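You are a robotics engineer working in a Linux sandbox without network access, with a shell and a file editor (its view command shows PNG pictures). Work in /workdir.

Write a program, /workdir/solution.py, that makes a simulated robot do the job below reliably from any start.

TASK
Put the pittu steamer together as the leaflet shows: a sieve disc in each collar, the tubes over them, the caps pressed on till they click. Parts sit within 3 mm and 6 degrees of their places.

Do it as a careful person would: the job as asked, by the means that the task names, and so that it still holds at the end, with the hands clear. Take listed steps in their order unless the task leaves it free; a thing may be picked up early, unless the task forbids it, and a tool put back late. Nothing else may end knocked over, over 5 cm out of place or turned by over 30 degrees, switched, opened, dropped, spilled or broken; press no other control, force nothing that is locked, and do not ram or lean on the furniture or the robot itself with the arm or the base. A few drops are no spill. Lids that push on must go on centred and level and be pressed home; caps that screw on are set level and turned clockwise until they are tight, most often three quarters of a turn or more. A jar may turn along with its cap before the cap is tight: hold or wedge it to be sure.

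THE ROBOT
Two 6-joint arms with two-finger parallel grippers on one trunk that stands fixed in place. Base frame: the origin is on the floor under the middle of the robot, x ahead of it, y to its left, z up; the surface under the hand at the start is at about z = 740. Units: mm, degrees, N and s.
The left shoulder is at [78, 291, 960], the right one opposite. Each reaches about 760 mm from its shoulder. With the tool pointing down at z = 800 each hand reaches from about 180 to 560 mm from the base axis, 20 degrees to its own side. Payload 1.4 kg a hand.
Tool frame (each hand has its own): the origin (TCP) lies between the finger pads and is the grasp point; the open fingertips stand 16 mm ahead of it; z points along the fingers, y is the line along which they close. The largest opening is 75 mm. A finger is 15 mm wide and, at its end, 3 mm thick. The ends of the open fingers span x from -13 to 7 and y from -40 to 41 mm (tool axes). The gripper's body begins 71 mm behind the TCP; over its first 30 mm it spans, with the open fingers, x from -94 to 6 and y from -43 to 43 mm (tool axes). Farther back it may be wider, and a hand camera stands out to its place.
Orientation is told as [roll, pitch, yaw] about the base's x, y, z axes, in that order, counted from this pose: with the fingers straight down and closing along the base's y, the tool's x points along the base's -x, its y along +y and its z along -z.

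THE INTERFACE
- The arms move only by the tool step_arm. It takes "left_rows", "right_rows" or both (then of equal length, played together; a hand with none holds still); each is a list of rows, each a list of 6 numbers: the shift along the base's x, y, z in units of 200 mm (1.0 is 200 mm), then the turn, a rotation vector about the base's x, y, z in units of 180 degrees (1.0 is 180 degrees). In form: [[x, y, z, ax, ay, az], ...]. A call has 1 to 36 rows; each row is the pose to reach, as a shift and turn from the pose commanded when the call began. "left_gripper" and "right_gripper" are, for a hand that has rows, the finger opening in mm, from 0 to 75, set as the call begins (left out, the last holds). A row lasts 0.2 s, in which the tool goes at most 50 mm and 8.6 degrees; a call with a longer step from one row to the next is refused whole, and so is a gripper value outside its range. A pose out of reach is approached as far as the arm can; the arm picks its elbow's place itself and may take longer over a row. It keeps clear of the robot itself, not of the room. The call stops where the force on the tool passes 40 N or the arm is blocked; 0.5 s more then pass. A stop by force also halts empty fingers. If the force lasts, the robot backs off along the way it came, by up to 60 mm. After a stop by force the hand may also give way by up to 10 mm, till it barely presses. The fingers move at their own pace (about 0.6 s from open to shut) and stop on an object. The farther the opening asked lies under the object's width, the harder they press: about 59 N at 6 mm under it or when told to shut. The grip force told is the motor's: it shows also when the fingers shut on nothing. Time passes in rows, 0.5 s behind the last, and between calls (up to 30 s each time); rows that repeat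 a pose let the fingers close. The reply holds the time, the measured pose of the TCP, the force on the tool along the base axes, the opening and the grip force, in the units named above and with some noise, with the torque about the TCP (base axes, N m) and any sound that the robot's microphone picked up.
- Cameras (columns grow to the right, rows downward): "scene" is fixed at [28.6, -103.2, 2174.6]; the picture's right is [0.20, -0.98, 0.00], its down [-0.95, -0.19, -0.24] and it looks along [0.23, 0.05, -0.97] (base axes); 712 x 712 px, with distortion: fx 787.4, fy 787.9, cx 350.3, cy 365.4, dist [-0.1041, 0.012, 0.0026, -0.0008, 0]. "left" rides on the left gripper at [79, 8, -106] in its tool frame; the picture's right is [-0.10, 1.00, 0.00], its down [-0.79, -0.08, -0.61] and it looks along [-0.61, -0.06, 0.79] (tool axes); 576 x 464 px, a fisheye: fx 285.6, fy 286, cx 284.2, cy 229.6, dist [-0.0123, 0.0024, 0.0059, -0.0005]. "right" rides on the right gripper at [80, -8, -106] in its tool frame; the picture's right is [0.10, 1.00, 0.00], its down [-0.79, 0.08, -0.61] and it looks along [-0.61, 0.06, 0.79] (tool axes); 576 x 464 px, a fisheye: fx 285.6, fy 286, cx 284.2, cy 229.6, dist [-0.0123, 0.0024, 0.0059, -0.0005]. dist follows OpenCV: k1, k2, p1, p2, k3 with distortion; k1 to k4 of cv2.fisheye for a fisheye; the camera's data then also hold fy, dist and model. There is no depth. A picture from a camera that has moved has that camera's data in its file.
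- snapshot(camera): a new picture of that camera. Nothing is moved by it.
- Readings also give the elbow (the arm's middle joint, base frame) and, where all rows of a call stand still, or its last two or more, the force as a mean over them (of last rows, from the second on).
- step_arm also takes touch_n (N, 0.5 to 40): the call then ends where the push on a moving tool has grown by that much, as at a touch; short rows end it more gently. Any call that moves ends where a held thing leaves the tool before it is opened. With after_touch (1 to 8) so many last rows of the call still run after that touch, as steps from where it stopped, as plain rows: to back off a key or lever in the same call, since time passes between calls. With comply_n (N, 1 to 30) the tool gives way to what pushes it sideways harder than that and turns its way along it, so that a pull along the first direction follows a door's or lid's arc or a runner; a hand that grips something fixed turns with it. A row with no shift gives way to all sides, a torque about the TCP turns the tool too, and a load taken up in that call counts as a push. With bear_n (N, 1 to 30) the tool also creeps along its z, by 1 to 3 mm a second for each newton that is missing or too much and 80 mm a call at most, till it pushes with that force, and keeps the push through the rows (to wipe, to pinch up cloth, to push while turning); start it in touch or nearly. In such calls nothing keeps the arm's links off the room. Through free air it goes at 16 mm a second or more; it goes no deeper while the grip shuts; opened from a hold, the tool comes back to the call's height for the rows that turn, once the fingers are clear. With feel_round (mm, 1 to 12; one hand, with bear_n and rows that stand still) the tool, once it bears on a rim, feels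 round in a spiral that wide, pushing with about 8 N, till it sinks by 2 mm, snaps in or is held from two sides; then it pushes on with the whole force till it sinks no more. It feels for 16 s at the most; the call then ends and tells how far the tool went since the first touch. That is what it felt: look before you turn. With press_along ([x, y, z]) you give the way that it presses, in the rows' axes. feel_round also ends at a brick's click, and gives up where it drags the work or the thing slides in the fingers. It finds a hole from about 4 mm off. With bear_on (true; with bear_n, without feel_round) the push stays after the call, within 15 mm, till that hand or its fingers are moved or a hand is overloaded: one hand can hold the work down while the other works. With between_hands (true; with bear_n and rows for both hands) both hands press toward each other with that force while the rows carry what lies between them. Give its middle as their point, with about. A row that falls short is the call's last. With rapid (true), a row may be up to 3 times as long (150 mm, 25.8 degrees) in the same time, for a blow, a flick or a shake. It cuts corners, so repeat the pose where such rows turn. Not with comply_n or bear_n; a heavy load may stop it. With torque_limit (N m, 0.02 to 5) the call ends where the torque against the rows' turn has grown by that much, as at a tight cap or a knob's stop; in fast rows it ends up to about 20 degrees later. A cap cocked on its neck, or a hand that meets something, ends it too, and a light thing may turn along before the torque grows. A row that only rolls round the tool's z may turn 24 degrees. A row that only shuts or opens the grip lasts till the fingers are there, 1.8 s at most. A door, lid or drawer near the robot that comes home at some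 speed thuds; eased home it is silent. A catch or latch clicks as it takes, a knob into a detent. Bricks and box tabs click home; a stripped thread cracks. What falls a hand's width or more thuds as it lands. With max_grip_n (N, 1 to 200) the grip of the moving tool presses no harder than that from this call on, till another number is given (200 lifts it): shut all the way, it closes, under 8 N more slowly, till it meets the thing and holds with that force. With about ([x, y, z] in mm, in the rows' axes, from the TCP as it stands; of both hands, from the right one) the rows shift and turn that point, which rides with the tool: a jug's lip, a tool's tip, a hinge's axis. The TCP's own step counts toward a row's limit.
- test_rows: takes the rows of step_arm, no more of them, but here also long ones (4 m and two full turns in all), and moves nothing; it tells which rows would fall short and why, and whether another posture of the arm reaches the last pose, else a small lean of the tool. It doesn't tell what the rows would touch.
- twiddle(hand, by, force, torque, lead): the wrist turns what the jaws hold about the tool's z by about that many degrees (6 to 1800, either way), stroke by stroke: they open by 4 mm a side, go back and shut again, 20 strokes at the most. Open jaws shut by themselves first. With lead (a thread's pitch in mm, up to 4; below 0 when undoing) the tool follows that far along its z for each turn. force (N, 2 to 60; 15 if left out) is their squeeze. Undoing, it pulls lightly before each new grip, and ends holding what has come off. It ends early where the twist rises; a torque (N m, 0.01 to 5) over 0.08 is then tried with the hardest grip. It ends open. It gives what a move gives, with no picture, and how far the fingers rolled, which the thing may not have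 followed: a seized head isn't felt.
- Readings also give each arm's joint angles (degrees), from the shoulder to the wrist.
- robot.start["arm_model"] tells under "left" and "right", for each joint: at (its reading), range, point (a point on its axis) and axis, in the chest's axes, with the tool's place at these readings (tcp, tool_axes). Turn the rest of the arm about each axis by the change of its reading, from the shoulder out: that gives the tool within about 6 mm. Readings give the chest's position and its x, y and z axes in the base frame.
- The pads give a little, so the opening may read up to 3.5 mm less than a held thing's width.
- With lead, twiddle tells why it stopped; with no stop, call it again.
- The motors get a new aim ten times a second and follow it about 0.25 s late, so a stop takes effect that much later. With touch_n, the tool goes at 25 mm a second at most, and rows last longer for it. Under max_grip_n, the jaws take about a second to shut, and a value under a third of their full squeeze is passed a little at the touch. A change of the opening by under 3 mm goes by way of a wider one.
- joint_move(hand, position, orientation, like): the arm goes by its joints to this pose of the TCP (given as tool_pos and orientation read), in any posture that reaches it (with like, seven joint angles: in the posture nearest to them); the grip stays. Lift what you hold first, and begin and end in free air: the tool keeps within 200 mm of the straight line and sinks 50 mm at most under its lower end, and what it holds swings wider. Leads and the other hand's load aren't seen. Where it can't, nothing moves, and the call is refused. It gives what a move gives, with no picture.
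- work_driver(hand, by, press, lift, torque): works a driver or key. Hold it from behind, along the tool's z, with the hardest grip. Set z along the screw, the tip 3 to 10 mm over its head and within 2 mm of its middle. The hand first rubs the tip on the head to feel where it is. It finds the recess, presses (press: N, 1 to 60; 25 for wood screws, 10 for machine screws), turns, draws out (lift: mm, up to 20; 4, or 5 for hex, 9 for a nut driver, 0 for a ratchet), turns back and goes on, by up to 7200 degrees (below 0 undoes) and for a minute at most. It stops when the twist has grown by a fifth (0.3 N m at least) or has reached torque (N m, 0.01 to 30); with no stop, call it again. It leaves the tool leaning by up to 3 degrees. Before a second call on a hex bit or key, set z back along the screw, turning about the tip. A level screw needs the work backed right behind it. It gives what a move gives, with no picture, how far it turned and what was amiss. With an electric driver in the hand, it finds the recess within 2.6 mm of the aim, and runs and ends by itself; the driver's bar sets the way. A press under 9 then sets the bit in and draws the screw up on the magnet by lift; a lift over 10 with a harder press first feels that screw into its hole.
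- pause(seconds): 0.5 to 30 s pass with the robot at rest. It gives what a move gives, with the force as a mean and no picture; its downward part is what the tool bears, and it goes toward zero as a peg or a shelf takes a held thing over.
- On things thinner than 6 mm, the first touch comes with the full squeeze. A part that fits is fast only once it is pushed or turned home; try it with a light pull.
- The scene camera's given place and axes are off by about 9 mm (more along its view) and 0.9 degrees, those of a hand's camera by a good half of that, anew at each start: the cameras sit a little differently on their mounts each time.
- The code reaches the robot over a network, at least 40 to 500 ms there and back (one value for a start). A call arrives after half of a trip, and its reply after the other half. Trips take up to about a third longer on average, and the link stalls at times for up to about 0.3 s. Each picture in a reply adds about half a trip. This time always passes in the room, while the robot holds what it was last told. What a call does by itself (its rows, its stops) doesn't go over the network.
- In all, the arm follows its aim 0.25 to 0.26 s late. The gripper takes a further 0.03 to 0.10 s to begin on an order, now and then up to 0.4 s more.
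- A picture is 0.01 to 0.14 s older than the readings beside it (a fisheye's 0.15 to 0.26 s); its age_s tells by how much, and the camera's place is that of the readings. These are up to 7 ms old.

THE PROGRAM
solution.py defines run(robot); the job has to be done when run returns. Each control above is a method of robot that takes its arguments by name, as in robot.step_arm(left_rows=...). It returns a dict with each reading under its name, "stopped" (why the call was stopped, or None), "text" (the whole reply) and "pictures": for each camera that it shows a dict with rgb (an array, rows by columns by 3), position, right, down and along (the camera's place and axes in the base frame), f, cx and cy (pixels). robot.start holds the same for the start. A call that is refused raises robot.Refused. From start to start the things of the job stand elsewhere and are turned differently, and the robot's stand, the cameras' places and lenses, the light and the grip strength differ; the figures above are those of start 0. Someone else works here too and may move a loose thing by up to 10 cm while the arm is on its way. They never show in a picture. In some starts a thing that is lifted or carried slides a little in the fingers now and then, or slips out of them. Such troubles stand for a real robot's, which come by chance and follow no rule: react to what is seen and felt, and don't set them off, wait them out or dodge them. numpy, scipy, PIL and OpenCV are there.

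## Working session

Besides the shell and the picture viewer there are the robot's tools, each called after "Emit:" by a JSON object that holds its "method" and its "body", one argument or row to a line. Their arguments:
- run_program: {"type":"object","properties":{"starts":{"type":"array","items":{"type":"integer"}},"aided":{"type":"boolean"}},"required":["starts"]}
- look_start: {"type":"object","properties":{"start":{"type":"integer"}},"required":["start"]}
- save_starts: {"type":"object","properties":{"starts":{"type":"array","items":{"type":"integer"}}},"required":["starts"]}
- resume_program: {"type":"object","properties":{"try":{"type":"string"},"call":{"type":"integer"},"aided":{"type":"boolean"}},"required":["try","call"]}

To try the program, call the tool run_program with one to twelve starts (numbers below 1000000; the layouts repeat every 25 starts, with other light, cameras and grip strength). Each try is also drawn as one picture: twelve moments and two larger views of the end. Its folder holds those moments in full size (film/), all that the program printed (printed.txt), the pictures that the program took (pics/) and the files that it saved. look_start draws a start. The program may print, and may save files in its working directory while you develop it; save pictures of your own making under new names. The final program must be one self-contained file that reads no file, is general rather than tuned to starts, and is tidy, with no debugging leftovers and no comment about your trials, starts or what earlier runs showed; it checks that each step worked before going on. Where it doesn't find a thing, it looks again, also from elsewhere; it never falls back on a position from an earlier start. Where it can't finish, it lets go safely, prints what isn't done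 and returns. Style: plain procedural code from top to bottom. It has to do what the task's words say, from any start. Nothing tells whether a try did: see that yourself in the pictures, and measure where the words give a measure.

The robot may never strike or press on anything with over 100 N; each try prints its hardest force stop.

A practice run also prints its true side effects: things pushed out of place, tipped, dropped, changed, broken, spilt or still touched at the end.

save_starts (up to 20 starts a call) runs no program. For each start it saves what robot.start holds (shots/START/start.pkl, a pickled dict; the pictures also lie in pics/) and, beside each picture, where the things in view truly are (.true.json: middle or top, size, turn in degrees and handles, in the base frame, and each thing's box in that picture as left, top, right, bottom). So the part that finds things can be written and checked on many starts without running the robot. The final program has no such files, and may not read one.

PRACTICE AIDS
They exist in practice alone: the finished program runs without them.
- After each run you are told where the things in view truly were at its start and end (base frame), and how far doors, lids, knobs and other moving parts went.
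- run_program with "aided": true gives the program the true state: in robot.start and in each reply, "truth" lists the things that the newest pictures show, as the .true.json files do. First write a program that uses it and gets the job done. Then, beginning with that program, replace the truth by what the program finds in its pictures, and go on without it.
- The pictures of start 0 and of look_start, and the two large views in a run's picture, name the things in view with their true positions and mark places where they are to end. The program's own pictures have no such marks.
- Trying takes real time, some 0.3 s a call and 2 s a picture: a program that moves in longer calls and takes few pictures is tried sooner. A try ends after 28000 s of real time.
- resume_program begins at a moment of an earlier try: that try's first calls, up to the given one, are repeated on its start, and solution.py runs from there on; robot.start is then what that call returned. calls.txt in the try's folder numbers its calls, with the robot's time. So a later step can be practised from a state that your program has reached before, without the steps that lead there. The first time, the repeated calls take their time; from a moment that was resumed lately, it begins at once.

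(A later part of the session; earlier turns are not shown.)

```bash
cd /workdir; cat src/5*
```

```text
# ---------------------------------------------------------------- keeping clear

REST = np.array([-12.0, -22.0, 105.0, 80.0, 90.0, 0.0])
CLUTTER_HEIGHT = 270.0
TRUNK = ((175.0, 865.0), (130.0, 1000.0))
ROOMY = 30.0
TIGHT = 5.0


def on_map(values, points):
    """The values of a map of the table under points."""
    cells = np.clip(np.round((points[..., :2] - AREA_CORNER) / CELL).astype(int), 0, np.array(AREA_CELLS) - 1)
    return values[cells[..., 0], cells[..., 1]]


def gaps_to(part, points):
    local = carry(inv(part_pose(part)), points)
    out, z = np.hypot(local[..., 0], local[..., 1]), local[..., 2]
    return np.min([np.hypot(np.maximum(out - radius, 0), np.maximum(np.maximum(low - z, z - high), 0))
                   for radius, low, high in SHAPES[part["kind"]]["solids"]], axis=0)


def clearance(job, arm, postures, opening, load=None, skip=()):
    """The least gap between the arm with its load (kind, pose in the tool's frame) and all else, for each posture.

    The parts in skip are meant to be touched by the fingers and the load, and so is the table, by the load.
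    """
    centres, radii = body_balls(arm, postures, opening)
    gaps = centres[..., 2] - TABLE - radii + 14 * (radii < 2)
    if load is not None:
        points = carry(links(arm["hand"], true_base(arm), postures)[-1] @ load[1], skin(load[0]))
        centres, radii = np.concatenate([centres, points], 1), np.r_[radii, np.zeros(points.shape[1])]
        gaps = np.c_[gaps, points[..., 2] - TABLE + (ROOMY if skip else 0)]
    for front, top in TRUNK:
        beside = np.hypot(np.maximum(centres[..., 0] - front, 0), np.maximum(centres[..., 2] - top, 0))
        gaps = np.minimum(gaps, np.where(radii < 40, beside - radii + 8, np.inf))
    above = np.maximum(centres[..., 2] - TABLE - CLUTTER_HEIGHT, 0)
    room = on_map(job["room"], centres)
    gaps = np.minimum(gaps, np.where(above > 0, np.hypot(np.maximum(room, 0), above), room) - radii)
    for part in known(job):
        if part["arm"] is None:
            gaps = np.minimum(gaps, gaps_to(part, centres) - radii + ROOMY * (radii < 2) * (part in skip))
    for other in job["arms"].values():
        if other is not arm:
            balls, sizes = body_balls(other, true_joints(other)[None], other["opening"])
            for ball, size in zip(balls[0, sizes > 10][::2], sizes[sizes > 10][::2]):
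                gaps = np.minimum(gaps, norm(centres - ball, axis=2) - radii - size - 40)
    return gaps.min(1)


def route(job, arm, goal, opening):
    """The postures by which to reach goal with room to spare, or None where there is no way."""
    nodes, load = [true_joints(arm), goal, REST], arm["held"] and (arm["held"]["kind"], arm["held"]["pose"])
    for end in nodes[:2]:
        pose = tool_pose(arm, end)
        inward = -circle(np.radians([bearing_of(arm["hand"], pose[:3, 3])]))[0]
        detours = [joints_for(arm, shift(*(inward * pull + UP * rise)) @ pose)
                   for rise in (0, 50, 110, 170, 230) for pull in (0, 70, 150) if rise or pull]
        nodes += [joints for joints in detours if joints is not None]
    nodes = np.array(nodes)
    lengths = norm((nodes[:, None] - nodes) * (8, 8, 6, 4, 3, 1.5), axis=2)
    weights, checked = lengths + 60, np.zeros(lengths.shape, bool)
    least = min(2, clearance(job, arm, nodes[:1], opening, load)[0] - 2)
    while True:
        totals, before = dijkstra(weights, indices=0, return_predecessors=True)
        path = [1]
        while path[0]:
            path.insert(0, before[path[0]])
        legs = [(a, b) for a, b in zip(path, path[1:]) if not checked[a, b]]
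        if not legs:
            log("  route", len(path) - 1, round(totals[1]), len(nodes), checked.sum() // 2, level=2)  #dev
            return nodes[path[1:]] if totals[1] < 1e6 else None
        for a, b in legs:
            postures = np.linspace(nodes[a], nodes[b], int(lengths[a, b] / 18) + 3)[1:-1]
            gaps = clearance(job, arm, postures, opening, load)
            crowding = np.mean(np.maximum(ROOMY + 10 - gaps, 0) ** 2) / 40
            weights[a, b] = weights[b, a] = 60 + lengths[a, b] * (1 + crowding) + 1e6 * (gaps.min() < least)
            checked[a, b] = checked[b, a] = True


# ---------------------------------------------------------------- choosing grips and places
# A grip: at is the point of the part that is gripped, ahead how far that lies beyond the TCP, width the part's width
# there, open the opening round it, back how far from it the empty hand waits, leans how the fingers may lean.
# A step: the part goes on a part of another kind, at one of points, depth deep; it arrives so high over its seat,
# best within reach of a shoulder. A hold: the tool's pose in the frame of the part, with the tool facing along x.

STEEP, FLAT = (0, 10, 18, 26, 33, 39, 45, 52), (60, 68, 75, 82)
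GRIPS = [
    dict(kind="pot", at=(0, 84, 75), ahead=6, width=4.4, open=40, back=50, leans=STEEP),
    dict(kind="pot", at=(0, -84, 75), ahead=6, width=4.4, open=40, back=50, leans=STEEP),
    dict(kind="lid", at=(0, 52, 23), ahead=9, width=48.5, open=68, back=45, leans=STEEP),
    dict(kind="lid", at=(0, -52, 23), ahead=9, width=48.5, open=68, back=45, leans=STEEP),
    dict(kind="disc", at=(0, 0, 16), ahead=9, width=10.5, open=30, back=45, leans=STEEP),
    dict(kind="tube", at=(0, 0, 76), ahead=0, width=59.0, open=75, back=85, leans=STEEP),
    dict(kind="tube", at=(0, 0, 108), ahead=0, width=53.0, open=75, back=60, leans=FLAT),
    dict(kind="cap", at=(0, 0, 26), ahead=7, width=18.2, open=40, back=40, leans=STEEP),
]
STEPS = {
    "lid": dict(on="pot", points=[UP * 74], depth=8, over=45, reach=520),
    "disc": dict(on="lid", points=[centre + UP * 21 for centre in COLLARS], depth=5, over=40, reach=505),
    "tube": dict(on="lid", points=[centre + UP * 10 for centre in COLLARS], depth=16, over=68, reach=485),
    "cap": dict(on="tube", points=[UP * 114], depth=11, over=42, reach=455),
}
SWINGS = (0, 20, -20, 40, -40, 65, -65)
LIFT = 40.0
AWKWARD = 40.0
NO_PLAN = dict(cost=np.inf)


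def tool_at(hold, foot, yaw):
    """The tool pose, facing yaw, that has a part stand upright at foot."""
    return shift(*foot) @ turn(2, float(yaw)) @ hold


def present_hold(arm):
    back = inv(arm["held"]["pose"])
    return turn(2, -np.degrees(np.arctan2(-back[0, 1], back[1, 1]))) @ back


def seat_place(seat):
    """A seat is a part and a point in its frame, or None and a point on the table."""
    return np.array(seat[1]) if seat[0] is None else carry(seat[0]["pose"], seat[1])


def height_of_arrival(part, seat):
    return LIFT if seat[0] is None else STEPS[part["kind"]]["over"]


def best_yaw(job, way, foot, lift, skip, yaws=None, load=None):
    """The least cost of holding a part at foot, lifting it there and drawing back, and the yaw that has it."""
    arm, grip, options = way["arm"], way["grip"], []
    bearing = bearing_of(arm["hand"], foot)
    for yaw in bearing + np.array(SWINGS) if yaws is None else yaws:
        pose, swing = tool_at(way["hold"], foot, yaw), abs((yaw - bearing + 180) % 360 - 180)
        poses = pose, shift(0, 0, lift) @ pose, pose @ shift(0, 0, -grip["back"] / 2), pose @ shift(0, 0, -grip["back"])
        postures = [joints_for(arm, each) for each in poses if swing < 70]
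        if postures and all(joints is not None for joints in postures):
            options.append((yaw, swing, postures))
    if not options:
        return np.inf, None
    yaws, swings, postures = map(np.array, zip(*options))
    laden = clearance(job, arm, postures[:, :2].reshape(-1, 6), grip["open"], load, skip)
    empty = clearance(job, arm, postures[:, 2:].reshape(-1, 6), grip["open"], None, skip)
    gaps = np.minimum(laden, empty).reshape(-1, 2).min(1)
    costs = (0.15 * swings + 0.3 * abs(way["lean"] - 20) + np.maximum(62 - postures[..., 2].min(1), 0) ** 2 / 40
             + np.maximum(ROOMY - gaps, 0) ** 2 / 20 + np.where(gaps < TIGHT, np.inf, 0))
    return costs.min(), yaws[costs.argmin()]


def ways_to_hold(job, kind):
    return [dict(arm=arm, grip=grip, lean=lean, hold=aim(grip["at"], 0.0, float(lean)) @ shift(0, 0, -grip["ahead"]))
            for arm in job["arms"].values() for grip in GRIPS if grip["kind"] == kind for lean in grip["leans"]]


def ways_to_grip(job, part):
    """Each way to grip a part, with its cost. The lid is gripped by a collar, across the line to its middle."""
    if part["arm"] is not None:
        return [dict(part["arm"]["plan"], hold=present_hold(part["arm"]), cost=0.0)]
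    ways, foot = [], part["pose"][:3, 3]
    collars = np.degrees(np.arctan2(part["pose"][1, 0], part["pose"][0, 0])) + np.array([0, 120, 240])
    for way in ways_to_hold(job, part["kind"]):
        yaws = collars - 90 * np.sign(way["grip"]["at"][1]) if part["kind"] == "lid" else None
        cost, yaw = best_yaw(job, way, foot, LIFT, stack_of(part), yaws)
        cost += 15 * part["failed"].count((way["arm"]["hand"], way["lean"])) + 5 * len(part["failed"])
        if yaw is not None:
            ways.append(dict(way, cost=cost, part=part, grasp=inv(part["pose"]) @ tool_at(way["hold"], foot, yaw)))
    return sorted(ways, key=lambda way: way["cost"])


def strain_at(job, way, part, seat):
    """The cost of setting the part in seat, and the yaw for it. A hand that leans far sees little of the seat."""
    skip = [part] + stack_of(seat[0]) + seated(job, "disc")
    load = part["kind"], inv(way["hold"])
    cost, yaw = best_yaw(job, way, seat_place(seat), height_of_arrival(part, seat), skip, load=load)
    return cost + 4 * max(way["lean"] - 39, 0) * (seat[0] is not None), yaw


def plan_move(job, part, seats):
    """The cheapest way to bring part to one of seats, a list of (seat, its own cost), in one go."""
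    best = NO_PLAN
    for way in ways_to_grip(job, part):
        for seat, extra in seats:
            if way["cost"] + extra < best["cost"]:
                strain, yaw = strain_at(job, way, part, seat)
                if way["cost"] + extra + strain < best["cost"]:
                    best = dict(way, cost=way["cost"] + extra + strain, strain=strain, seat=seat, yaw=yaw)
    return best


def cheapest(plans):
    return min([NO_PLAN, *plans], key=lambda plan: plan["cost"])


def shoulder_near(part):
    return nominal_base("left" if part_pose(part)[1, 3] > 0 else "right")[:2, 3]


def free_seats(job, kind):
    """The seats that still wait for this kind of part; those farthest from the arm cost least."""
    taken = [seat_place(part["seat"]) for part in seated(job, kind)]
    seats = [(parent, point) for parent in known(job, STEPS[kind]["on"]) for point in STEPS[kind]["points"]
             if all(norm(seat_place((parent, point)) - place) > 10 for place in taken)]
    shoulder = np.mean([shoulder_near(part) for part in loose(job, kind)], axis=0)
    spans = [norm(seat_place(seat)[:2] - shoulder) for seat in seats]
    return [(seat, (max(spans) - span) * (0.6 if kind == "tube" else 0.1)) for seat, span in zip(seats, spans)]


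def gap_beside(part, places, radius):
    """The gap on the table between a part and something of this radius at one or many places."""
    shape, pose = SHAPES[part["kind"]], part_pose(part)
    reach = np.hypot(shape["radius"], shape["height"] / 2 * norm(pose[:2, 2]))
    return norm(places - middle_of(part["kind"], pose)[:2], axis=-1) - reach - radius


def choose_site(job, pot):
    """Where to build: in easy reach of the arms, with the fewest things to move first."""
    sites = np.vstack([pot["pose"][:2, 3], cell_places()[::2, ::2].reshape(-1, 2)])
    costs = np.where((on_map(job["floor"], sites) < 115) | (sites[:, 0] < 395), np.inf, 45.0)
    costs[0] = 0
    for part in loose(job):
        if part is not pot:
            beyond = np.maximum(norm(sites - shoulder_near(part), axis=1) - STEPS[part["kind"]]["reach"], 0)
            costs += beyond**2 / (150 if part["kind"] == "lid" else 450)
            costs[1:] += (gap_beside(part, sites[1:], 96) < 12) * (300 if part["kind"] == "lid" else 22)
    return sites[costs.argmin()]


def plan_aside(job, part, site):
    """A move of the part to a spot on the table with room round it, in easy reach and out of the steamer's way."""
    spots, radius, seats = cell_places()[::5, ::5].reshape(-1, 2), SHAPES[part["kind"]]["radius"], []
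    room = np.min([on_map(job["floor"], spots) - radius, norm(spots - site, axis=1) - 130 - radius]
                  + [gap_beside(other, spots, radius) for other in known(job) if other["arm"] is None], axis=0)
    for hand in SIDE:
        shoulder = nominal_base(hand)[:2, 3]
        costs = (abs(norm(spots - shoulder, axis=1) - 430) / 10 + np.maximum(60 - room, 0) ** 2 / 60
                 + abs(spots[:, 1] - shoulder[1]) / 60 + np.maximum(norm(site - shoulder) - 450, 0) / 5)
        costs[room < 15] = np.inf
        for _ in range(6):
            best = costs.argmin()
            seats.append(((None, np.r_[spots[best], TABLE]), costs[best]))
            costs[norm(spots - spots[best], axis=1) < 55] = np.inf
    return plan_move(job, part, seats)


def plan_site(job, pot):
    """The next move toward having the pot in easy reach, if one is needed and can be made."""
    site = choose_site(job, pot)
    if pot["moves"] > 0 or len(pot["failed"]) > 2 or norm(site - pot["pose"][:2, 3]) < 1:
        return NO_PLAN
    in_the_way = [part for part in loose(job) if part is not pot and gap_beside(part, site, 96) < 12]
    if in_the_way:
        return cheapest(plan_aside(job, part, site) for part in in_the_way)
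    return plan_move(job, pot, [((None, np.r_[site, TABLE]), 0)])


def is_awkward(job, plan):
    """Whether the part would go in far more easily if it could be gripped in another way."""
    part, seat = plan["part"], plan["seat"]
    return any(strain_at(job, way, part, seat)[0] < plan["strain"] - AWKWARD for way in ways_to_hold(job, part["kind"]))


def plan_next(job, kind):
    """The next move toward seating a part of this kind: bringing things nearer, making room, or the part itself."""
    pot, parts = known(job, "pot")[0], loose(job, kind)
    site = part_pose(pot)[:2, 3]
    for arm in job["arms"].values():
        if arm["held"] is not None:
            again = arm["held"] in parts and arm["held"]["failed"].count((arm["hand"], arm["plan"]["lean"])) < 2
            plan = plan_move(job, arm["held"], free_seats(job, kind)) if again else NO_PLAN
            return plan if plan is not NO_PLAN else plan_aside(job, arm["held"], site)
    plan = plan_site(job, pot) if kind == "lid" and parts[0]["seat"] is None else NO_PLAN
    if plan is not NO_PLAN:
        return plan
    plan = cheapest(plan_move(job, part, free_seats(job, kind)) for part in parts)
    if plan is NO_PLAN or is_awkward(job, plan):
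        relay = cheapest(plan_aside(job, part, site) for part in parts if part["moves"] < 2)
        plan = plan if relay is NO_PLAN else relay
    if plan is NO_PLAN:
        near = [other for other in loose(job) if other is not pot and other["moves"] < 2
                and any(other is not part and gap_beside(part, other["pose"][:2, 3], 0) < 150 for part in parts)]
        plan = cheapest(plan_aside(job, other, site) for other in near)
    return plan
```

```bash
cd /workdir; cat src/6*
```

```text
# ---------------------------------------------------------------- looking

VIEWS = (((340, 230, 1000), -25, 10), ((370, 340, 970), 15, 15), ((470, 200, 980), 0, 30))
SURE = {"lid": 0.5, "pot": 0.5, "cap": 0.6, "disc": 0.55, "tube": 0.42}
FALLS = {  # how a fallen part may lie: the height of what bears it, and its tilt
    "pot": ((0, 12), (0, 24)),
    "lid": ((0, 14), (0, 28), (0, 42), (0, 56), (80, 0), (66, 12)),
    "disc": ((0, 128), (84, 0), (86, 22), (97, 0)),
    "cap": ((0, 141), (84, 20), (99, 0), (205, 0), (190, 25)),
    "tube": ((0, 90), (84, 0), (99, 0), (99, 90)),
}


def view_pose(hand, view):
    (x, y, z), yaw, lean = view
    return aim((x, y * SIDE[hand], z), yaw * SIDE[hand], lean)


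def snap(job, camera, fingers_too=False):
    picture = job["robot"].snapshot(camera=camera)["pictures"][camera]
    if fingers_too:
        fit_mount(job, prepare(job, camera, picture, True))
    shot = prepare(job, camera, picture)
    shot["rgb"] = picture["rgb"]  #dev
    return shot


def check_all(job, shot, first=()):
    """Tracks the parts in the picture, those in first at first and farther round. Returns the total quality.

    A loose part that is missed more often than seen is given up.
    """
    covered = seated(job, "disc") + [pot for pot in known(job, "pot") for lid in known(job, "lid")
                                     if norm(part_pose(lid)[:3, 3] - part_pose(pot)[:3, 3] - UP * 74) < 30]
    total = 0.0
    for part in [*first] + [part for part in known(job) if part not in first]:
        amounts = (1.0, 4.0, 12.0) if part["arm"] else (1.5, 6.0) if part["done"] else (2.5, 10.0)
        fit = None if part in covered else track(job, shot, part, amounts if part in first else (1.0,))
        part["seen"] = fit and True  #dev
        if part in first:
            part["found"] = fit and True
        near = part in first or shot["camera"] == "scene" or norm((part_pose(part) - shot["pose"])[:3, 3]) < 350
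        if fit or fit is False and near:
            part["trust"] = min(part["trust"] + 1, 2) if fit else max(part["trust"] - 1, -2)
            total += fit and fit["quality"]
        if part["trust"] < 0 and part["arm"] is None and not part["done"]:
            log("  GIVENUP", part["kind"], part["pose"][:3, 3])  #dev
            give_up(part)
    shot["pose"] = camera_pose(job, shot["camera"])
    return total


def register(job, shot):
    """Tracks the parts while the camera's place is still in doubt: from several parts in turn, keeping the best."""
    owners = [job, job["scene"], *job["arms"].values(), *job["parts"]]
    before, trials = [dict(owner) for owner in owners], []
    for first in known(job)[:2] + known(job, "cap") + known(job, "disc")[:1] or [None]:
        job["spread"] = job["spread"].copy()
        total = check_all(job, shot, [first] if first else [])
        trials.append((total, [dict(owner) for owner in owners]))
        for owner, state in zip(owners, before):
            owner.update(state)
    log("  register", [round(t[0], 1) for t in trials])  #dev
    for owner, state in zip(owners, max(trials, key=lambda trial: trial[0])[1]):
        owner.update(state)
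    shot["pose"] = camera_pose(job, shot["camera"])


def observe(job, camera, first=()):
    """Takes a picture and tracks the parts in it."""
    shot = snap(job, camera)
    check_all(job, shot, first)
    report(job, shot, first)  #dev
    return shot


def look_again(job, arm, parts):
    """Looks from the other hand for those of the parts that this hand's picture did not show."""
    unsure = [part for part in parts if part["pose"] is not None and not part["found"]]
    if unsure:
        observe(job, next(hand for hand in SIDE if hand != arm["hand"]), unsure)


def discover(job, shot):
    """Searches the whole picture for the missing parts, standing on the table."""
    for kind in (kind for kind in SURE if missing(job, kind)):
        radius, vacant = SHAPES[kind]["radius"], np.ones(AREA_CELLS, bool)
        for other in known(job):
            vacant &= gap_beside(other, cell_places(), radius) > -12
        scores, counts = score_map(shot, kind, blockers_of(job, None), shift(0, 0, TABLE), vacant)
        peaks = best_cells(scores * (counts > 0.3), len(missing(job, kind)) + 4, 1.6 * radius)
        candidates = [best_turn(shot, kind, shift(*place, TABLE)) for place, score in peaks
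                      if score > 0.25 and (kind in ("pot", "lid") or on_wood(shot, kind, place))]
        for pose, score in sorted(candidates, key=lambda candidate: -candidate[1]):
            for part in missing(job, kind)[:1] if score > SURE[kind] else ():
                part.update(pose=pose, trust=0)
                enter(job, shot, part)
                log("found", shot["camera"], kind, pose[:2, 3], round(score, 2))  #dev
                if not track(job, shot, part, (2.0,)):
                    give_up(part)
    measure_room(job)


def resting(kind, support, tilt):
    """The pose of a part that lies over the origin at this tilt, its lowest point at the height of support."""
    pose = turn(1, float(tilt)) @ shift(0, 0, -SHAPES[kind]["height"] / 2)
    return shift(0, 0, support - carry(pose, skin(kind))[:, 2].min()) @ pose


def hunt(job, shots, part):
    """Searches several pictures together for a missing part that has fallen over or lies on the steamer."""
    kind, blockers, candidates = part["kind"], blockers_of(job, None), []
    shots = [dict(shot, sharp=shot["cues"], cues=cv2.GaussianBlur(shot["cues"], (0, 0), 1.2)) for shot in shots]
    on_pot = sum((gap_beside(pot, cell_places(), 0) < 5 for pot in known(job, "pot")), np.zeros(AREA_CELLS)) > 0
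    for support, tilt in FALLS[kind]:
        region = on_pot if support else (job["floor"] > -20) & ~on_pot
        for heading in range(0, 360, 360 if tilt == 0 else 45 if tilt < 30 else 15):
            rest = turn(2, float(heading)) @ resting(kind, TABLE + support, tilt)
            maps = np.array([score_map(shot, kind, blockers, rest, region) for shot in shots])
            scores = maps.prod(1).sum(0) / (maps[:, 1].sum(0) + 0.7)
            candidates += [(shift(*place, 0) @ rest, score) for place, score in best_cells(scores, 4, 30)]
    candidates = [(pose, score) for pose, score in candidates if all(
        norm(middle_of(kind, pose) - middle_of(other, at)) > SHAPES[kind]["radius"] * (other not in ("pot", "lid"))
        for other, at in blockers)]
    shots = [dict(shot, cues=shot["sharp"]) for shot in shots]
    fits = [polish(shots, kind, best_turn(shots[0], kind, pose)[0], blockers, job["random"])
            for pose, score in sorted(candidates, key=lambda candidate: -candidate[1])[:16] if score > 0]
    job["fits"] = candidates, fits  #dev
    pose, score = max([(None, 0.0), *fits], key=lambda fit: fit[1])
    part["hunts"] += 1
    log("hunted", kind, score, pose is not None and (middle_of(kind, pose), tilt_of(pose)))  #dev
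    if score > 0.3:
        part.update(pose=pose, trust=2)
        forget(job, part, slack_of(part, 2.0))


def measure_room(job):
    """Maps how far each cell is from other things (room), and from them or the table's edge (floor).

    Where a part stands there is nothing else, and a small patch of clutter there was that part.
    """
    blobs = ndimage.label(job["clutter"])[0]
    areas = np.bincount(blobs.ravel()) * CELL**2
    for part in (part for part in loose(job) if part["arm"] is None and part["trust"] > 0):
        under = gap_beside(part, cell_places(), 0) < 10
        small = areas[blobs] < 3000 + 6 * SHAPES[part["kind"]]["radius"] ** 2
        job["clutter"] &= ~(under | small & np.isin(blobs, blobs[under]))
    job["room"] = CELL * (ndimage.distance_transform_edt(~job["clutter"])
                          - ndimage.distance_transform_edt(job["clutter"]))
    job["floor"] = np.minimum(job["room"], job["inside"])


def enter(job, shot, part):
    """Gives a newly found part the doubt of the camera that found it."""
    forget(job, part, slack_of(part, 4.0) + np.eye(6) * 0.05**2)
    middle = middle_of(part["kind"], part["pose"])
    sight = middle - shot["pose"][:3, 3]
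    effect = camera_effect(job, shot["camera"], middle)[:3]
    tie = np.eye(len(job["spread"]))
    tie[part["slot"]:part["slot"] + 2] += effect[:2] - np.outer(sight[:2] / sight[2], effect[2])
    job["spread"] = tie @ job["spread"] @ tie.T


def map_table(job, shots):
    """Maps the cells that other things take up, and how far each cell lies inside the table's front edge."""
    places = cell_places()
    feet = np.dstack([places, np.full(AREA_CELLS, TABLE)])
    wood, other = np.zeros((2, *AREA_CELLS), bool)
    for shot in shots:
        mask, spots = shot["mask"].copy(), pixels(shot, feet)
        for part in known(job):
            corners = pixels(shot, carry(part_pose(part), skin(part["kind"])))
            cv2.fillConvexPoly(mask, cv2.convexHull(corners.astype(np.int32)), 0)
        sight = shot["pose"][:3, 3] - feet
        shown = sample(cv2.erode(mask, np.ones((9, 9), np.uint8)), spots) > 0.99
        shown &= sight[..., 2] > 0.5 * norm(sight, axis=2)
        wooden = abs(sample(shot["cues"], spots)[..., 2]) < 0.6
        wood |= ndimage.binary_opening(shown & wooden, iterations=2)
        other |= shown & ~wooden
    middle = np.flatnonzero(wood.any(0) & (abs(places[0, :, 1]) < 450))
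    across, front = places[0, middle, 1], places[wood.argmax(0)[middle], 0, 0]
    slope = min(np.linspace(-0.5, 0.5, 101), key=lambda k: np.ptp(np.percentile(front - k * across, (10, 60))))
    job["inside"] = places[..., 0] - slope * places[..., 1] - np.percentile(front - slope * across, 35)
    clutter = ndimage.binary_opening(other & ~wood & (job["inside"] > 20))
    blobs = ndimage.label(clutter)[0]
    job["clutter"] = clutter & (np.bincount(blobs.ravel())[blobs] > 40)
    measure_room(job)
    job["dbg"] = wood, other, job["clutter"]  #dev


def survey(job):
    """Calibrates the cameras, finds the parts and maps the table."""
    for hand, arm in job["arms"].items():
        fit_mount(job, prepare(job, hand, job["robot"].start["pictures"][hand], True))
        take_command(job, arm, REST)
    note(job, job["robot"].pause(seconds=1.0))
    for hand in SIDE:
        snap(job, hand, True)
    shots = [snap(job, "scene")]
    discover(job, shots[0])
    for hand, arm in job["arms"].items():
        for view in VIEWS:
            glide(job, arm, [joints_for(arm, view_pose(hand, view))])
            shots.append(snap(job, hand))
            (register if view is VIEWS[0] else check_all)(job, shots[-1])
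            report(job, shots[-1], known(job))  #dev
            discover(job, shots[-1])
        glide(job, arm, [REST])
    shots[0]["pose"] = camera_pose(job, "scene")
    map_table(job, shots)
```

```bash
cd /workdir; cat src/7* src/8*; cat build.sh dev/devhead.py dev/devtail.py tools/sum.sh
```

```text
# ---------------------------------------------------------------- picking and placing

SEARCH = np.vstack([np.zeros((2, 2)), 1.2 * circle(np.radians(144 * np.arange(5)))[:, :2],
                    2.4 * circle(np.radians(160 * np.arange(9)))[:, :2]])
SHOULDER = np.eye(6)[1]
EMPTY = 2.0


def travel(job, arm, pose, opening=None):
    """Takes the tool to pose by a clear way. Returns whether it got there."""
    goal = joints_for(arm, pose)
    way = None if goal is None else route(job, arm, goal, max(arm["opening"], opening or 0))
    return way is not None and not glide(job, arm, way, opening=opening)


def slide(job, arm, poses, speed=15.0, free=True):
    """Moves the tool in straight lines through poses, as far as they are in reach. Returns whether all went well."""
    postures = [true_joints(arm)]
    for start, end in zip([tool_pose(arm), *poses], poses):
        step = step_between(start, end)
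        shares = np.linspace(0, 1, int(norm(step[:3]) / 12) + 2)[1:]
        postures += [joints_for(arm, nudge(start, step * share)) for share in shares]
    return not glide(job, arm, [joints for joints in postures if joints is not None], speed, free=free)


def take_hold(job, plan):
    """Notes that the part now rides in the fingers, which have drawn it to their middle."""
    arm, part = plan["arm"], plan["part"]
    pose = inv(tool_pose(arm)) @ part["pose"]
    pose[1, 3] = -plan["grip"]["at"][1]
    part.update(pose=pose, arm=arm, seat=None, done=False)
    arm.update(held=part, plan=plan)
    forget(job, part, slack_of(part, 1.5))


def put_in_seat(job, part, seat):
    """Notes that the part stands upright in seat, and ties its estimate to what it stands on."""
    parent, pose, effect = seat[0], part_pose(part), part_effect(job, part)
    foot = (*pose[:2, 3], TABLE) if parent is None else seat_place(seat)
    if part["arm"] is not None:
        part["arm"]["held"] = None
    part.update(pose=shift(*foot) @ turn(2, np.degrees(np.arctan2(pose[1, 0], pose[0, 0]))), arm=None,
                seat=parent and seat, done=parent is not None, trust=1)
    tie = np.eye(len(job["spread"]))
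    if parent is None:
        tie[states(part)] = effect * np.array([[1], [1], [0], [0], [0], [0]])
    else:
        tie[states(part)] = lever(parent["pose"][:3, 3], part["pose"][:3, 3]) @ part_effect(job, parent)
    job["spread"] = tie @ job["spread"] @ tie.T
    job["spread"][states(part), states(part)] += slack_of(part, 1.0 if parent else 2.0) + np.eye(6) * 1e-3


def still_held(job, arm, beside=()):
    """Checks that the fingers are not empty, and looks for their part and those beside. Returns the picture or None."""
    if arm["held"] is not None and arm["opening"] < EMPTY:
        log("  LOST from the hand", arm["held"]["kind"], arm["opening"])  #dev
        give_up(arm["held"])
    return arm["held"] and observe(job, arm["hand"], [arm["held"], *beside])


def pick(job, plan):
    """Grips the part and lifts it. Returns whether it is in the hand."""
    arm, part, grip, grasp = plan["arm"], plan["part"], plan["grip"], plan["grasp"]
    back = shift(0, 0, -grip["back"])
    if not travel(job, arm, part["pose"] @ grasp @ back, grip["open"]):
        return False
    part["trust"], expected = 0, part["pose"][:3, 3]
    shot = observe(job, arm["hand"], [part])
    if not part["found"] or norm(part["pose"][:3, 3] - expected) > 18:
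        discover(job, shot)
        return False
    if slide(job, arm, [part["pose"] @ grasp @ back, part["pose"] @ grasp]):
        part["trust"] = 1
        observe(job, arm["hand"], [part])
        joints = joints_for(arm, part["pose"] @ grasp)
        if part["found"] is not False and joints is not None:
            settle(job, arm, joints, UP * grip["ahead"], 1.3)
            set_jaws(job, arm, 0)
    log("  gripped", arm["opening"], step_between(part["pose"] @ grasp, tool_pose(arm)))  #dev
    if arm["opening"] < EMPTY or abs(arm["opening"] - grip["width"]) > 3.5:
        set_jaws(job, arm, grip["open"])
        slide(job, arm, [tool_pose(arm) @ back])
        return False
    take_hold(job, plan)
    slide(job, arm, [shift(0, 0, LIFT) @ tool_pose(arm)])
    return bool(still_held(job, arm))


def tool_over(arm, place, yaw):
    return tool_at(present_hold(arm), place, yaw)


def height_over(part, seat):
    return part_pose(part)[2, 3] - seat_place(seat)[2]


def landing(arm, joints, goal):
    """Brings the held part to the height of goal by the shoulder alone.

    Returns that posture, the shift that is then left to goal, and the shift that a degree of each joint makes.
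    """
    for _ in range(3):
        foot = (tool_pose(arm, joints) @ arm["held"]["pose"])[:3, 3]
        moves = jacobian(arm["hand"], links(arm["hand"], true_base(arm), joints), foot)[:3]
        joints = joints + SHOULDER * (goal[2] - foot[2]) / moves[2, 1]
    return joints, goal - foot, moves


def line_up(job, arm, goal, yaw):
    """Hovers the held part where the shoulder alone lowers it upright onto goal; the wrist makes the fine steps."""
    part, entry = arm["held"], joints_for(arm, tool_over(arm, goal, yaw))
    if entry is None:
        return False
    hover = landing(arm, entry, goal + UP * 8)[0]
    for attempt in range(14):
        now = true_joints(arm)
        landed, off, moves = landing(arm, now, goal)
        trim = np.zeros(6)
        trim[[1, 3, 4]] = np.linalg.solve(moves[:, [1, 3, 4]], off)
        tilt, trimmed_tilt = (tilt_of(tool_pose(arm, joints) @ part["pose"]) for joints in (landed, landed + trim))
        gap, within = part_pose(part)[2, 3] - goal[2], 0.55 + 0.03 * attempt
        log("  line", attempt, off[:2], "gap", round(gap, 1), "tilt", round(tilt, 2), round(trimmed_tilt, 2), level=2)  #dev
        if 2 < gap < 15 and norm(off[:2]) < within and tilt < 1.2:
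            break
        if 3 < gap < 15 and trimmed_tilt < 0.9 + 0.02 * attempt:
            joints = now + trim * (1 - SHOULDER) * (abs(trim) * norm(moves[:2], axis=0) > 0.6 * within)
        else:
            joints = np.where(abs(hover - now) > (0.08, 0.3, 0.15, 0.1, 0.1, 0.3), hover, now)
        if glide(job, arm, [joints]):
            return False
    return True


def find_seat(job, arm, seat, yaw):
    """Lowers the held part onto the rim of its seat, a little aside each time, till it goes in."""
    part = arm["held"]
    depth = STEPS[part["kind"]]["depth"]
    if not slide(job, arm, [tool_over(arm, seat_place(seat) + UP * (depth + 10), yaw)], 12):
        return False
    for offset in SEARCH:
        if not still_held(job, arm, [seat[0]]) or False in (part["found"], seat[0]["found"]):
            return False
        goal = seat_place(seat) + (*offset, depth)
        if not line_up(job, arm, goal, yaw):
            return False
        if glide(job, arm, [landing(arm, true_joints(arm), goal - UP * 10)[0]], 4, free=False):
            return False
        log("  tapped", offset, part_pose(part)[:3, 3] - seat_place(seat))  #dev
        if height_over(part, seat) < depth - 2.0:
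            return True
        glide(job, arm, [landing(arm, true_joints(arm), goal + UP * 9)[0]], 6, free=False)
    return False


def push(job, arm, force):
    """Bears straight down on the held part with this force (N)."""
    frames = links(arm["hand"], nominal_base(arm["hand"]), arm["read"])
    middle = carry(frames[-1], UP * arm["plan"]["grip"]["ahead"])
    command = at_ease(arm) + torques(arm["hand"], frames, middle, force) / STIFFNESS
    send(job, arm, [*np.linspace(arm["command"], command, 4)[1:], command, command])


def press_home(job, arm, seat):
    """Lowers the held part all the way and presses on it, on a cap till it clicks. Returns whether it is home."""
    part = arm["held"]
    slide(job, arm, [shift(0, 0, -height_over(part, seat) - 3) @ tool_pose(arm)], 5, free=False)
    needs_click = part["kind"] == "cap" and seat[0] is not None
    for force in (6, 10, 14, 19, 25) if needs_click else (5, 9):
        push(job, arm, force)
        log("  pushed", force, part_pose(part)[:3, 3] - seat_place(seat), job["clicked"])  #dev
        if job["clicked"] if needs_click else height_over(part, seat) < 2.5:
            break
    push(job, arm, 2)
    return job["clicked"] or not needs_click


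def sits_right(job, shot, part):
    """Checks in the picture that the part is in its seat; where not, its estimate becomes what the picture shows."""
    part["done"] = False
    fit = locate(job, shot, part, 2.0)
    off = step_between(part["pose"], fit["pose"]) if fit else np.zeros(6)
    log("  sits", part["kind"], off if fit else fit, level=1 if fit is not None else 4)  #dev
    if fit is False and part["kind"] == "disc":
        give_up(part)
    elif norm(off[:2]) > 3 or off[2] > 3 or norm(off[3:5]) > (2 if part["kind"] == "lid" else 4):
        part["pose"] = fit["pose"]
        job["spread"][states(part), states(part)] += slack_of(part, 0.7)
    else:
        part["done"] = fit is not False
    return part["done"]


def arrive(job, plan):
    """Brings the held part over its seat. Returns whether both are seen, and under a tube the disc is in place."""
    arm, part, seat = plan["arm"], plan["part"], plan["seat"]
    there = travel(job, arm, tool_over(arm, seat_place(seat) + UP * height_of_arrival(part, seat), plan["yaw"]))
    parents = stack_of(seat[0])[:1]
    for parent in parents:
        parent["trust"] = 0
    shot = still_held(job, arm, parents)
    if not (there and shot):
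        return False
    look_again(job, arm, [part, *parents])
    if any(each["found"] is False or each["pose"] is None for each in [part, *parents] if parents):
        return False
    return all(sits_right(job, shot, disc) for disc in seated(job, "disc")
               if part["kind"] == "tube" and norm(seat_place(disc["seat"]) - seat_place(seat)) < 20)


def place(job, plan):
    """Sets the held part in its seat and lets go. Returns whether it sits there."""
    arm, part, seat = plan["arm"], plan["part"], plan["seat"]
    parent, job["clicked"] = seat[0], False
    if not arrive(job, plan):
        return False
    if parent is None:
        slide(job, arm, [tool_over(arm, seat_place(seat) + UP * 8, plan["yaw"])], 12)
    if not ((parent is None or find_seat(job, arm, seat, plan["yaw"])) and press_home(job, arm, seat)):
        slide(job, arm, [shift(0, 0, LIFT) @ tool_pose(arm)])
        still_held(job, arm)
        return False
    put_in_seat(job, part, seat)
    set_jaws(job, arm, plan["grip"]["open"])
    slide(job, arm, [tool_pose(arm) @ shift(0, 0, -plan["grip"]["back"])])
    part["moves"] += 1
    shot = observe(job, arm["hand"], [parent or part])
    if parent is None:
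        return part["found"] is not False
    return job["clicked"] or len(part["failed"]) > 3 or sits_right(job, shot, part)


# ---------------------------------------------------------------- the job

def park(job):
    for arm in job["arms"].values():
        if abs(true_joints(arm) - REST).max() > 8:
            travel(job, arm, tool_pose(arm, REST))


def follow_steamer(job, shot, lid):
    """Finds the half-built steamer again by its lid, after it has been moved as a whole."""
    old = lid["pose"]
    rest = shift(-old[0, 3], -old[1, 3], 0) @ old
    scores, counts = score_map(shot, "lid", [], rest, gap_beside(lid, cell_places(), 0) < 60)
    place = best_cells(scores * (counts > 0.3), 1, 0)[0][0]
    pose, score = best_turn(shot, "lid", shift(*place, 0) @ rest)
    log("follow", old[:2, 3], place, score)  #dev
    if score > SURE["lid"] - 0.15 and norm(place - old[:2, 3]) > 6:
        steamer = [part for part in known(job) if lid in stack_of(part) or part in stack_of(lid)]
        moved = np.zeros((len(job["spread"]), 6))
        for part in steamer:
            part["pose"] = pose @ inv(old) @ part["pose"]
            moved[states(part)] = lever(pose[:3, 3], part["pose"][:3, 3])
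        job["spread"] += moved @ np.diag([4.0, 4.0, 0, 0, 0, 5.0]) ** 2 @ moved.T
        check_all(job, shot, [lid])


def search(job):
    """Looks for the missing parts from the empty hands."""
    for hand, arm in job["arms"].items():
        for view in VIEWS:
            for rise in (0, 40, 80) if missing(job) and arm["held"] is None else ():
                pose = shift(0, 0, rise) @ view_pose(hand, view)
                joints = joints_for(arm, pose)
                if joints is not None and clearance(job, arm, joints[None], 75)[0] > ROOMY and travel(job, arm, pose):
                    discover(job, observe(job, hand))
                    break
        park(job)


def take_stock(job):
    """Clears the view, checks where everything stands, and looks for what is missing."""
    park(job)
    shot = observe(job, "scene")
    for lid in seated(job, "lid"):
        if lid["trust"] < 1:
            follow_steamer(job, shot, lid)
    for disc in seated(job, "disc"):
        if all(gap_beside(tube, disc["pose"][:2, 3], 0) > 0 for tube in known(job, "tube")):
            sits_right(job, shot, disc)
    discover(job, shot)
    search(job)


def assemble(job):
    """Seats the parts in the leaflet's order, one move at a time, as long as there is a move to make."""
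    for _ in range(45):
        take_stock(job)
        kind = next((part["kind"] for part in job["parts"][1:] if not part["done"]), None)
        if kind is None or not known(job, "pot") or not loose(job, kind):
            return
        plan = plan_next(job, kind)
        log_plan(plan)  #dev
        if plan is NO_PLAN:
            return
        arm, part = plan["arm"], plan["part"]
        if not ((arm["held"] is part or pick(job, plan)) and place(job, plan)):
            log("FAILED", part["kind"])  #dev
            part["failed"].append((arm["hand"], plan["lean"]))


def empty_hands(job):
    """Sets down whatever is still held and draws the arms back."""
    for arm in job["arms"].values():
        for _ in range(3):
            plan = NO_PLAN if arm["held"] is None else plan_aside(job, arm["held"], AREA_CORNER)
            if plan is not NO_PLAN:
                place(job, plan)
    park(job)


def run(robot):
    job = begin(robot)
    try:
        survey(job)
        dump_map(job)  #dev
        assemble(job)
        empty_hands(job)
    except robot.Refused as refusal:
        print("Stopped, as a move was refused:", refusal)
    undone = [part["kind"] for part in job["parts"][1:] if not part["done"]]
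    print("Not in place: " + ", ".join(undone) if undone else "The steamer is put together.")
#!/bin/bash
# build.sh dev [experiment] | final
cd /workdir
if [ "$1" = final ]; then cat src/[0-9]_*.py | grep -v '#dev$' > solution.py
else { echo 'import os; os.environ["OMP_NUM_THREADS"]=os.environ["OPENBLAS_NUM_THREADS"]="1"'; cat src/1_*.py dev/devhead.py src/[2-9]_*.py $2 dev/devtail.py; } > solution.py; fi
python -m py_compile solution.py && wc -l solution.py

import pickle, time
np.set_printoptions(precision=2, suppress=True, linewidth=220)
cv2.setNumThreads(1)
_LOG = dict(file=None, rec=None)
def log(*a, level=1):
    if level > 3: return
    if _LOG["file"] is None: _LOG["file"] = open("dev.txt", "w")
    rec = _LOG["rec"]
    print(f"[{len(rec.log) if rec else 0} {rec.last.get('t', 0) if rec else 0:.0f}]", *a, file=_LOG["file"], flush=True)
class Rec:
    def __init__(s, robot): s.r = robot; s.start = robot.start; s.Refused = robot.Refused; s.log = []; s.last = robot.start; s.truth = robot.start.get("truth")
    def __getattr__(s, n):
        def f(**k):
            r = getattr(s.r, n)(**k)
            s.log.append((n, k, {a: (b if a != 'pictures' else {c: {x: y for x, y in p.items() if x != 'rgb'} for c, p in b.items()}) for a, b in r.items()}))
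            if 'left_tool_pos' in r: s.last = r
            if n == 'snapshot': s.truth = r.get("truth")
            return r
        return f
_NAMES = {'steamer pot': 'pot', 'three-collar lid': 'lid', 'sieve disc': 'disc', 'steaming tube': 'tube', 'tube cap': 'cap'}
def truth_of(part):
    T = [t for t in (_LOG["rec"].truth or []) if _NAMES.get(t["name"]) == part["kind"]]
    if not T or part["pose"] is None: return None
    m = carry(part_pose(part), UP * SHAPES[part["kind"]]["height"] / 2)
    t = min(T, key=lambda t: norm(m - t["centre"]))
    return t["centre"][:2], t.get("foot_top_z"), t.get("tilt")
def overlay(job, shot, name=None):
    im = np.clip(shot["rgb"][:, :, ::-1] * (100 / np.median(shot["rgb"])), 0, 255).astype(np.uint8)
    im = cv2.resize(im, None, fx=2, fy=2, interpolation=cv2.INTER_CUBIC)
    shot["pose"] = camera_pose(job, shot["camera"])
    for part in known(job):
        marks = marks_of(shot, part["kind"], part_pose(part), blockers_of(job, part))[0]
        for u in pixels(shot, marks[marks[:, 7] == 0, :3]):
            cv2.circle(im, (int((u[0] * 2 + .5) * 8), int((u[1] * 2 + .5) * 8)), 8, (0, 255, 0) if part["arm"] is None else (0, 0, 255), -1, cv2.LINE_AA, 3)
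    if shot["camera"] != "scene": im = im[::-1, ::-1]
    cv2.imwrite(f"o{len(_LOG['rec'].log):03d}.jpg", im, [cv2.IMWRITE_JPEG_QUALITY, 85])
def dump_map(job):
    wood, other, clutter = job["dbg"]
    np.savez_compressed("maps.npz", room=job["room"], floor=job["floor"], inside=job["inside"], clutter=job["clutter"])
    im = np.dstack([other * 120, wood * 160, clutter * 255]).astype(np.uint8); im[(job["floor"] > 0) & (job["floor"] < 4.1)] = 255
    im = cv2.resize(im, None, fx=2, fy=2, interpolation=cv2.INTER_NEAREST)
    for p in known(job):
        c = (part_pose(p)[:2, 3] - AREA_CORNER) / CELL * 2
        cv2.circle(im, (int(c[1]), int(c[0])), int(SHAPES[p["kind"]]["radius"] / 2), (0, 255, 255), 1)
    cv2.imwrite("map.png", im[::-1, ::-1])
def err_of(part):
    T = [t for t in (_LOG["rec"].truth or []) if _NAMES.get(t["name"]) == part["kind"]]
    if not T or part["pose"] is None: return ""
    m = carry(part_pose(part), UP * SHAPES[part["kind"]]["height"] / 2)
    t = min(T, key=lambda t: norm(m - t["centre"]))
    return " (%.0f %.0f %.0f t%d)" % (*(m - t["centre"]), t["tilt"])
def report(job, shot, first):
    out = []
    for p in [*first] + [p for p in known(job) if p not in first and p.get("seen") is False]:
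        if p["pose"] is None: out.append(p["kind"] + " gone"); continue
        if p.get("seen") is None: out.append(p["kind"] + " ?"); continue
        out.append(f"{p['kind']}{'*' if p['arm'] else ''}{'' if p['seen'] else ' MISSED'} q{p['quality']:.2f} s{p.get('surprise', 0):.0f}" + (f" t{tilt_of(part_pose(p)):.1f}" if p['arm'] else "") + err_of(p))
    log("  look", shot["camera"][0], " | ".join(out))
    overlay(job, shot)
def log_plan(p):
    if p["cost"] == np.inf: log("PLAN none"); return
    log("PLAN", p["part"]["kind"], part_pose(p["part"])[:2, 3].round(), "->", seat_place(p["seat"]).round(), p["arm"]["hand"], "lean", p["lean"], "yaw", round(p["yaw"]), "cost", round(p["cost"]), round(p["strain"]))

import copy, sys
_observe = observe; _STATES = []
def observe(job, camera, first=()):
    state, first2 = copy.deepcopy(({k: v for k, v in job.items() if k not in ('robot', 'room', 'floor', 'dbg', 'inside', 'clutter')}, list(first)))
    for arm in state['arms'].values(): arm.pop('reply', None)
    rec = _LOG["rec"]
    shot = _observe(job, camera, first)
    with open("states.pks", "ab") as f:
        pickle.dump(dict(i=len(rec.log), job=state, first=first2, camera=camera, caller=sys._getframe(1).f_code.co_name, line=sys._getframe(1).f_lineno,
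                     n=sum(e[0] == 'snapshot' for e in rec.log) - 1, picture=rec.log[-1][2]['pictures'][camera], truth=rec.truth), f)
    return shot
_run = run
def run(robot):
    rec = _LOG["rec"] = Rec(robot)
    pickle.dump({a: (b if a != 'pictures' else {c: {x: y for x, y in p.items() if x != 'rgb'} for c, p in b.items()}) for a, b in robot.start.items()}, open("start.pkl", "wb"))
    try:
        _run(rec)
    except Exception:
        import traceback; log(traceback.format_exc()); raise
    finally:
        pickle.dump(rec.log, open("log.pkl", "wb")); log("cpu", time.process_time())
#!/bin/bash
# sum.sh NNN : short digest of a batch
for d in /workdir/runs/$1_*; do echo "== $(basename $d) taps $(grep -c tapped $d/dev.txt) plans $(grep -c PLAN $d/dev.txt) snaps $(grep -c 'pushed.*True' $d/dev.txt) $(tail -1 $d/dev.txt)"; grep -E "FAILED|LOST|GIVENUP|follow|STOPPED|refused|none|Error|\* MISSED" $d/dev.txt | cut -c1-130 | head -${2:-12}; done
```

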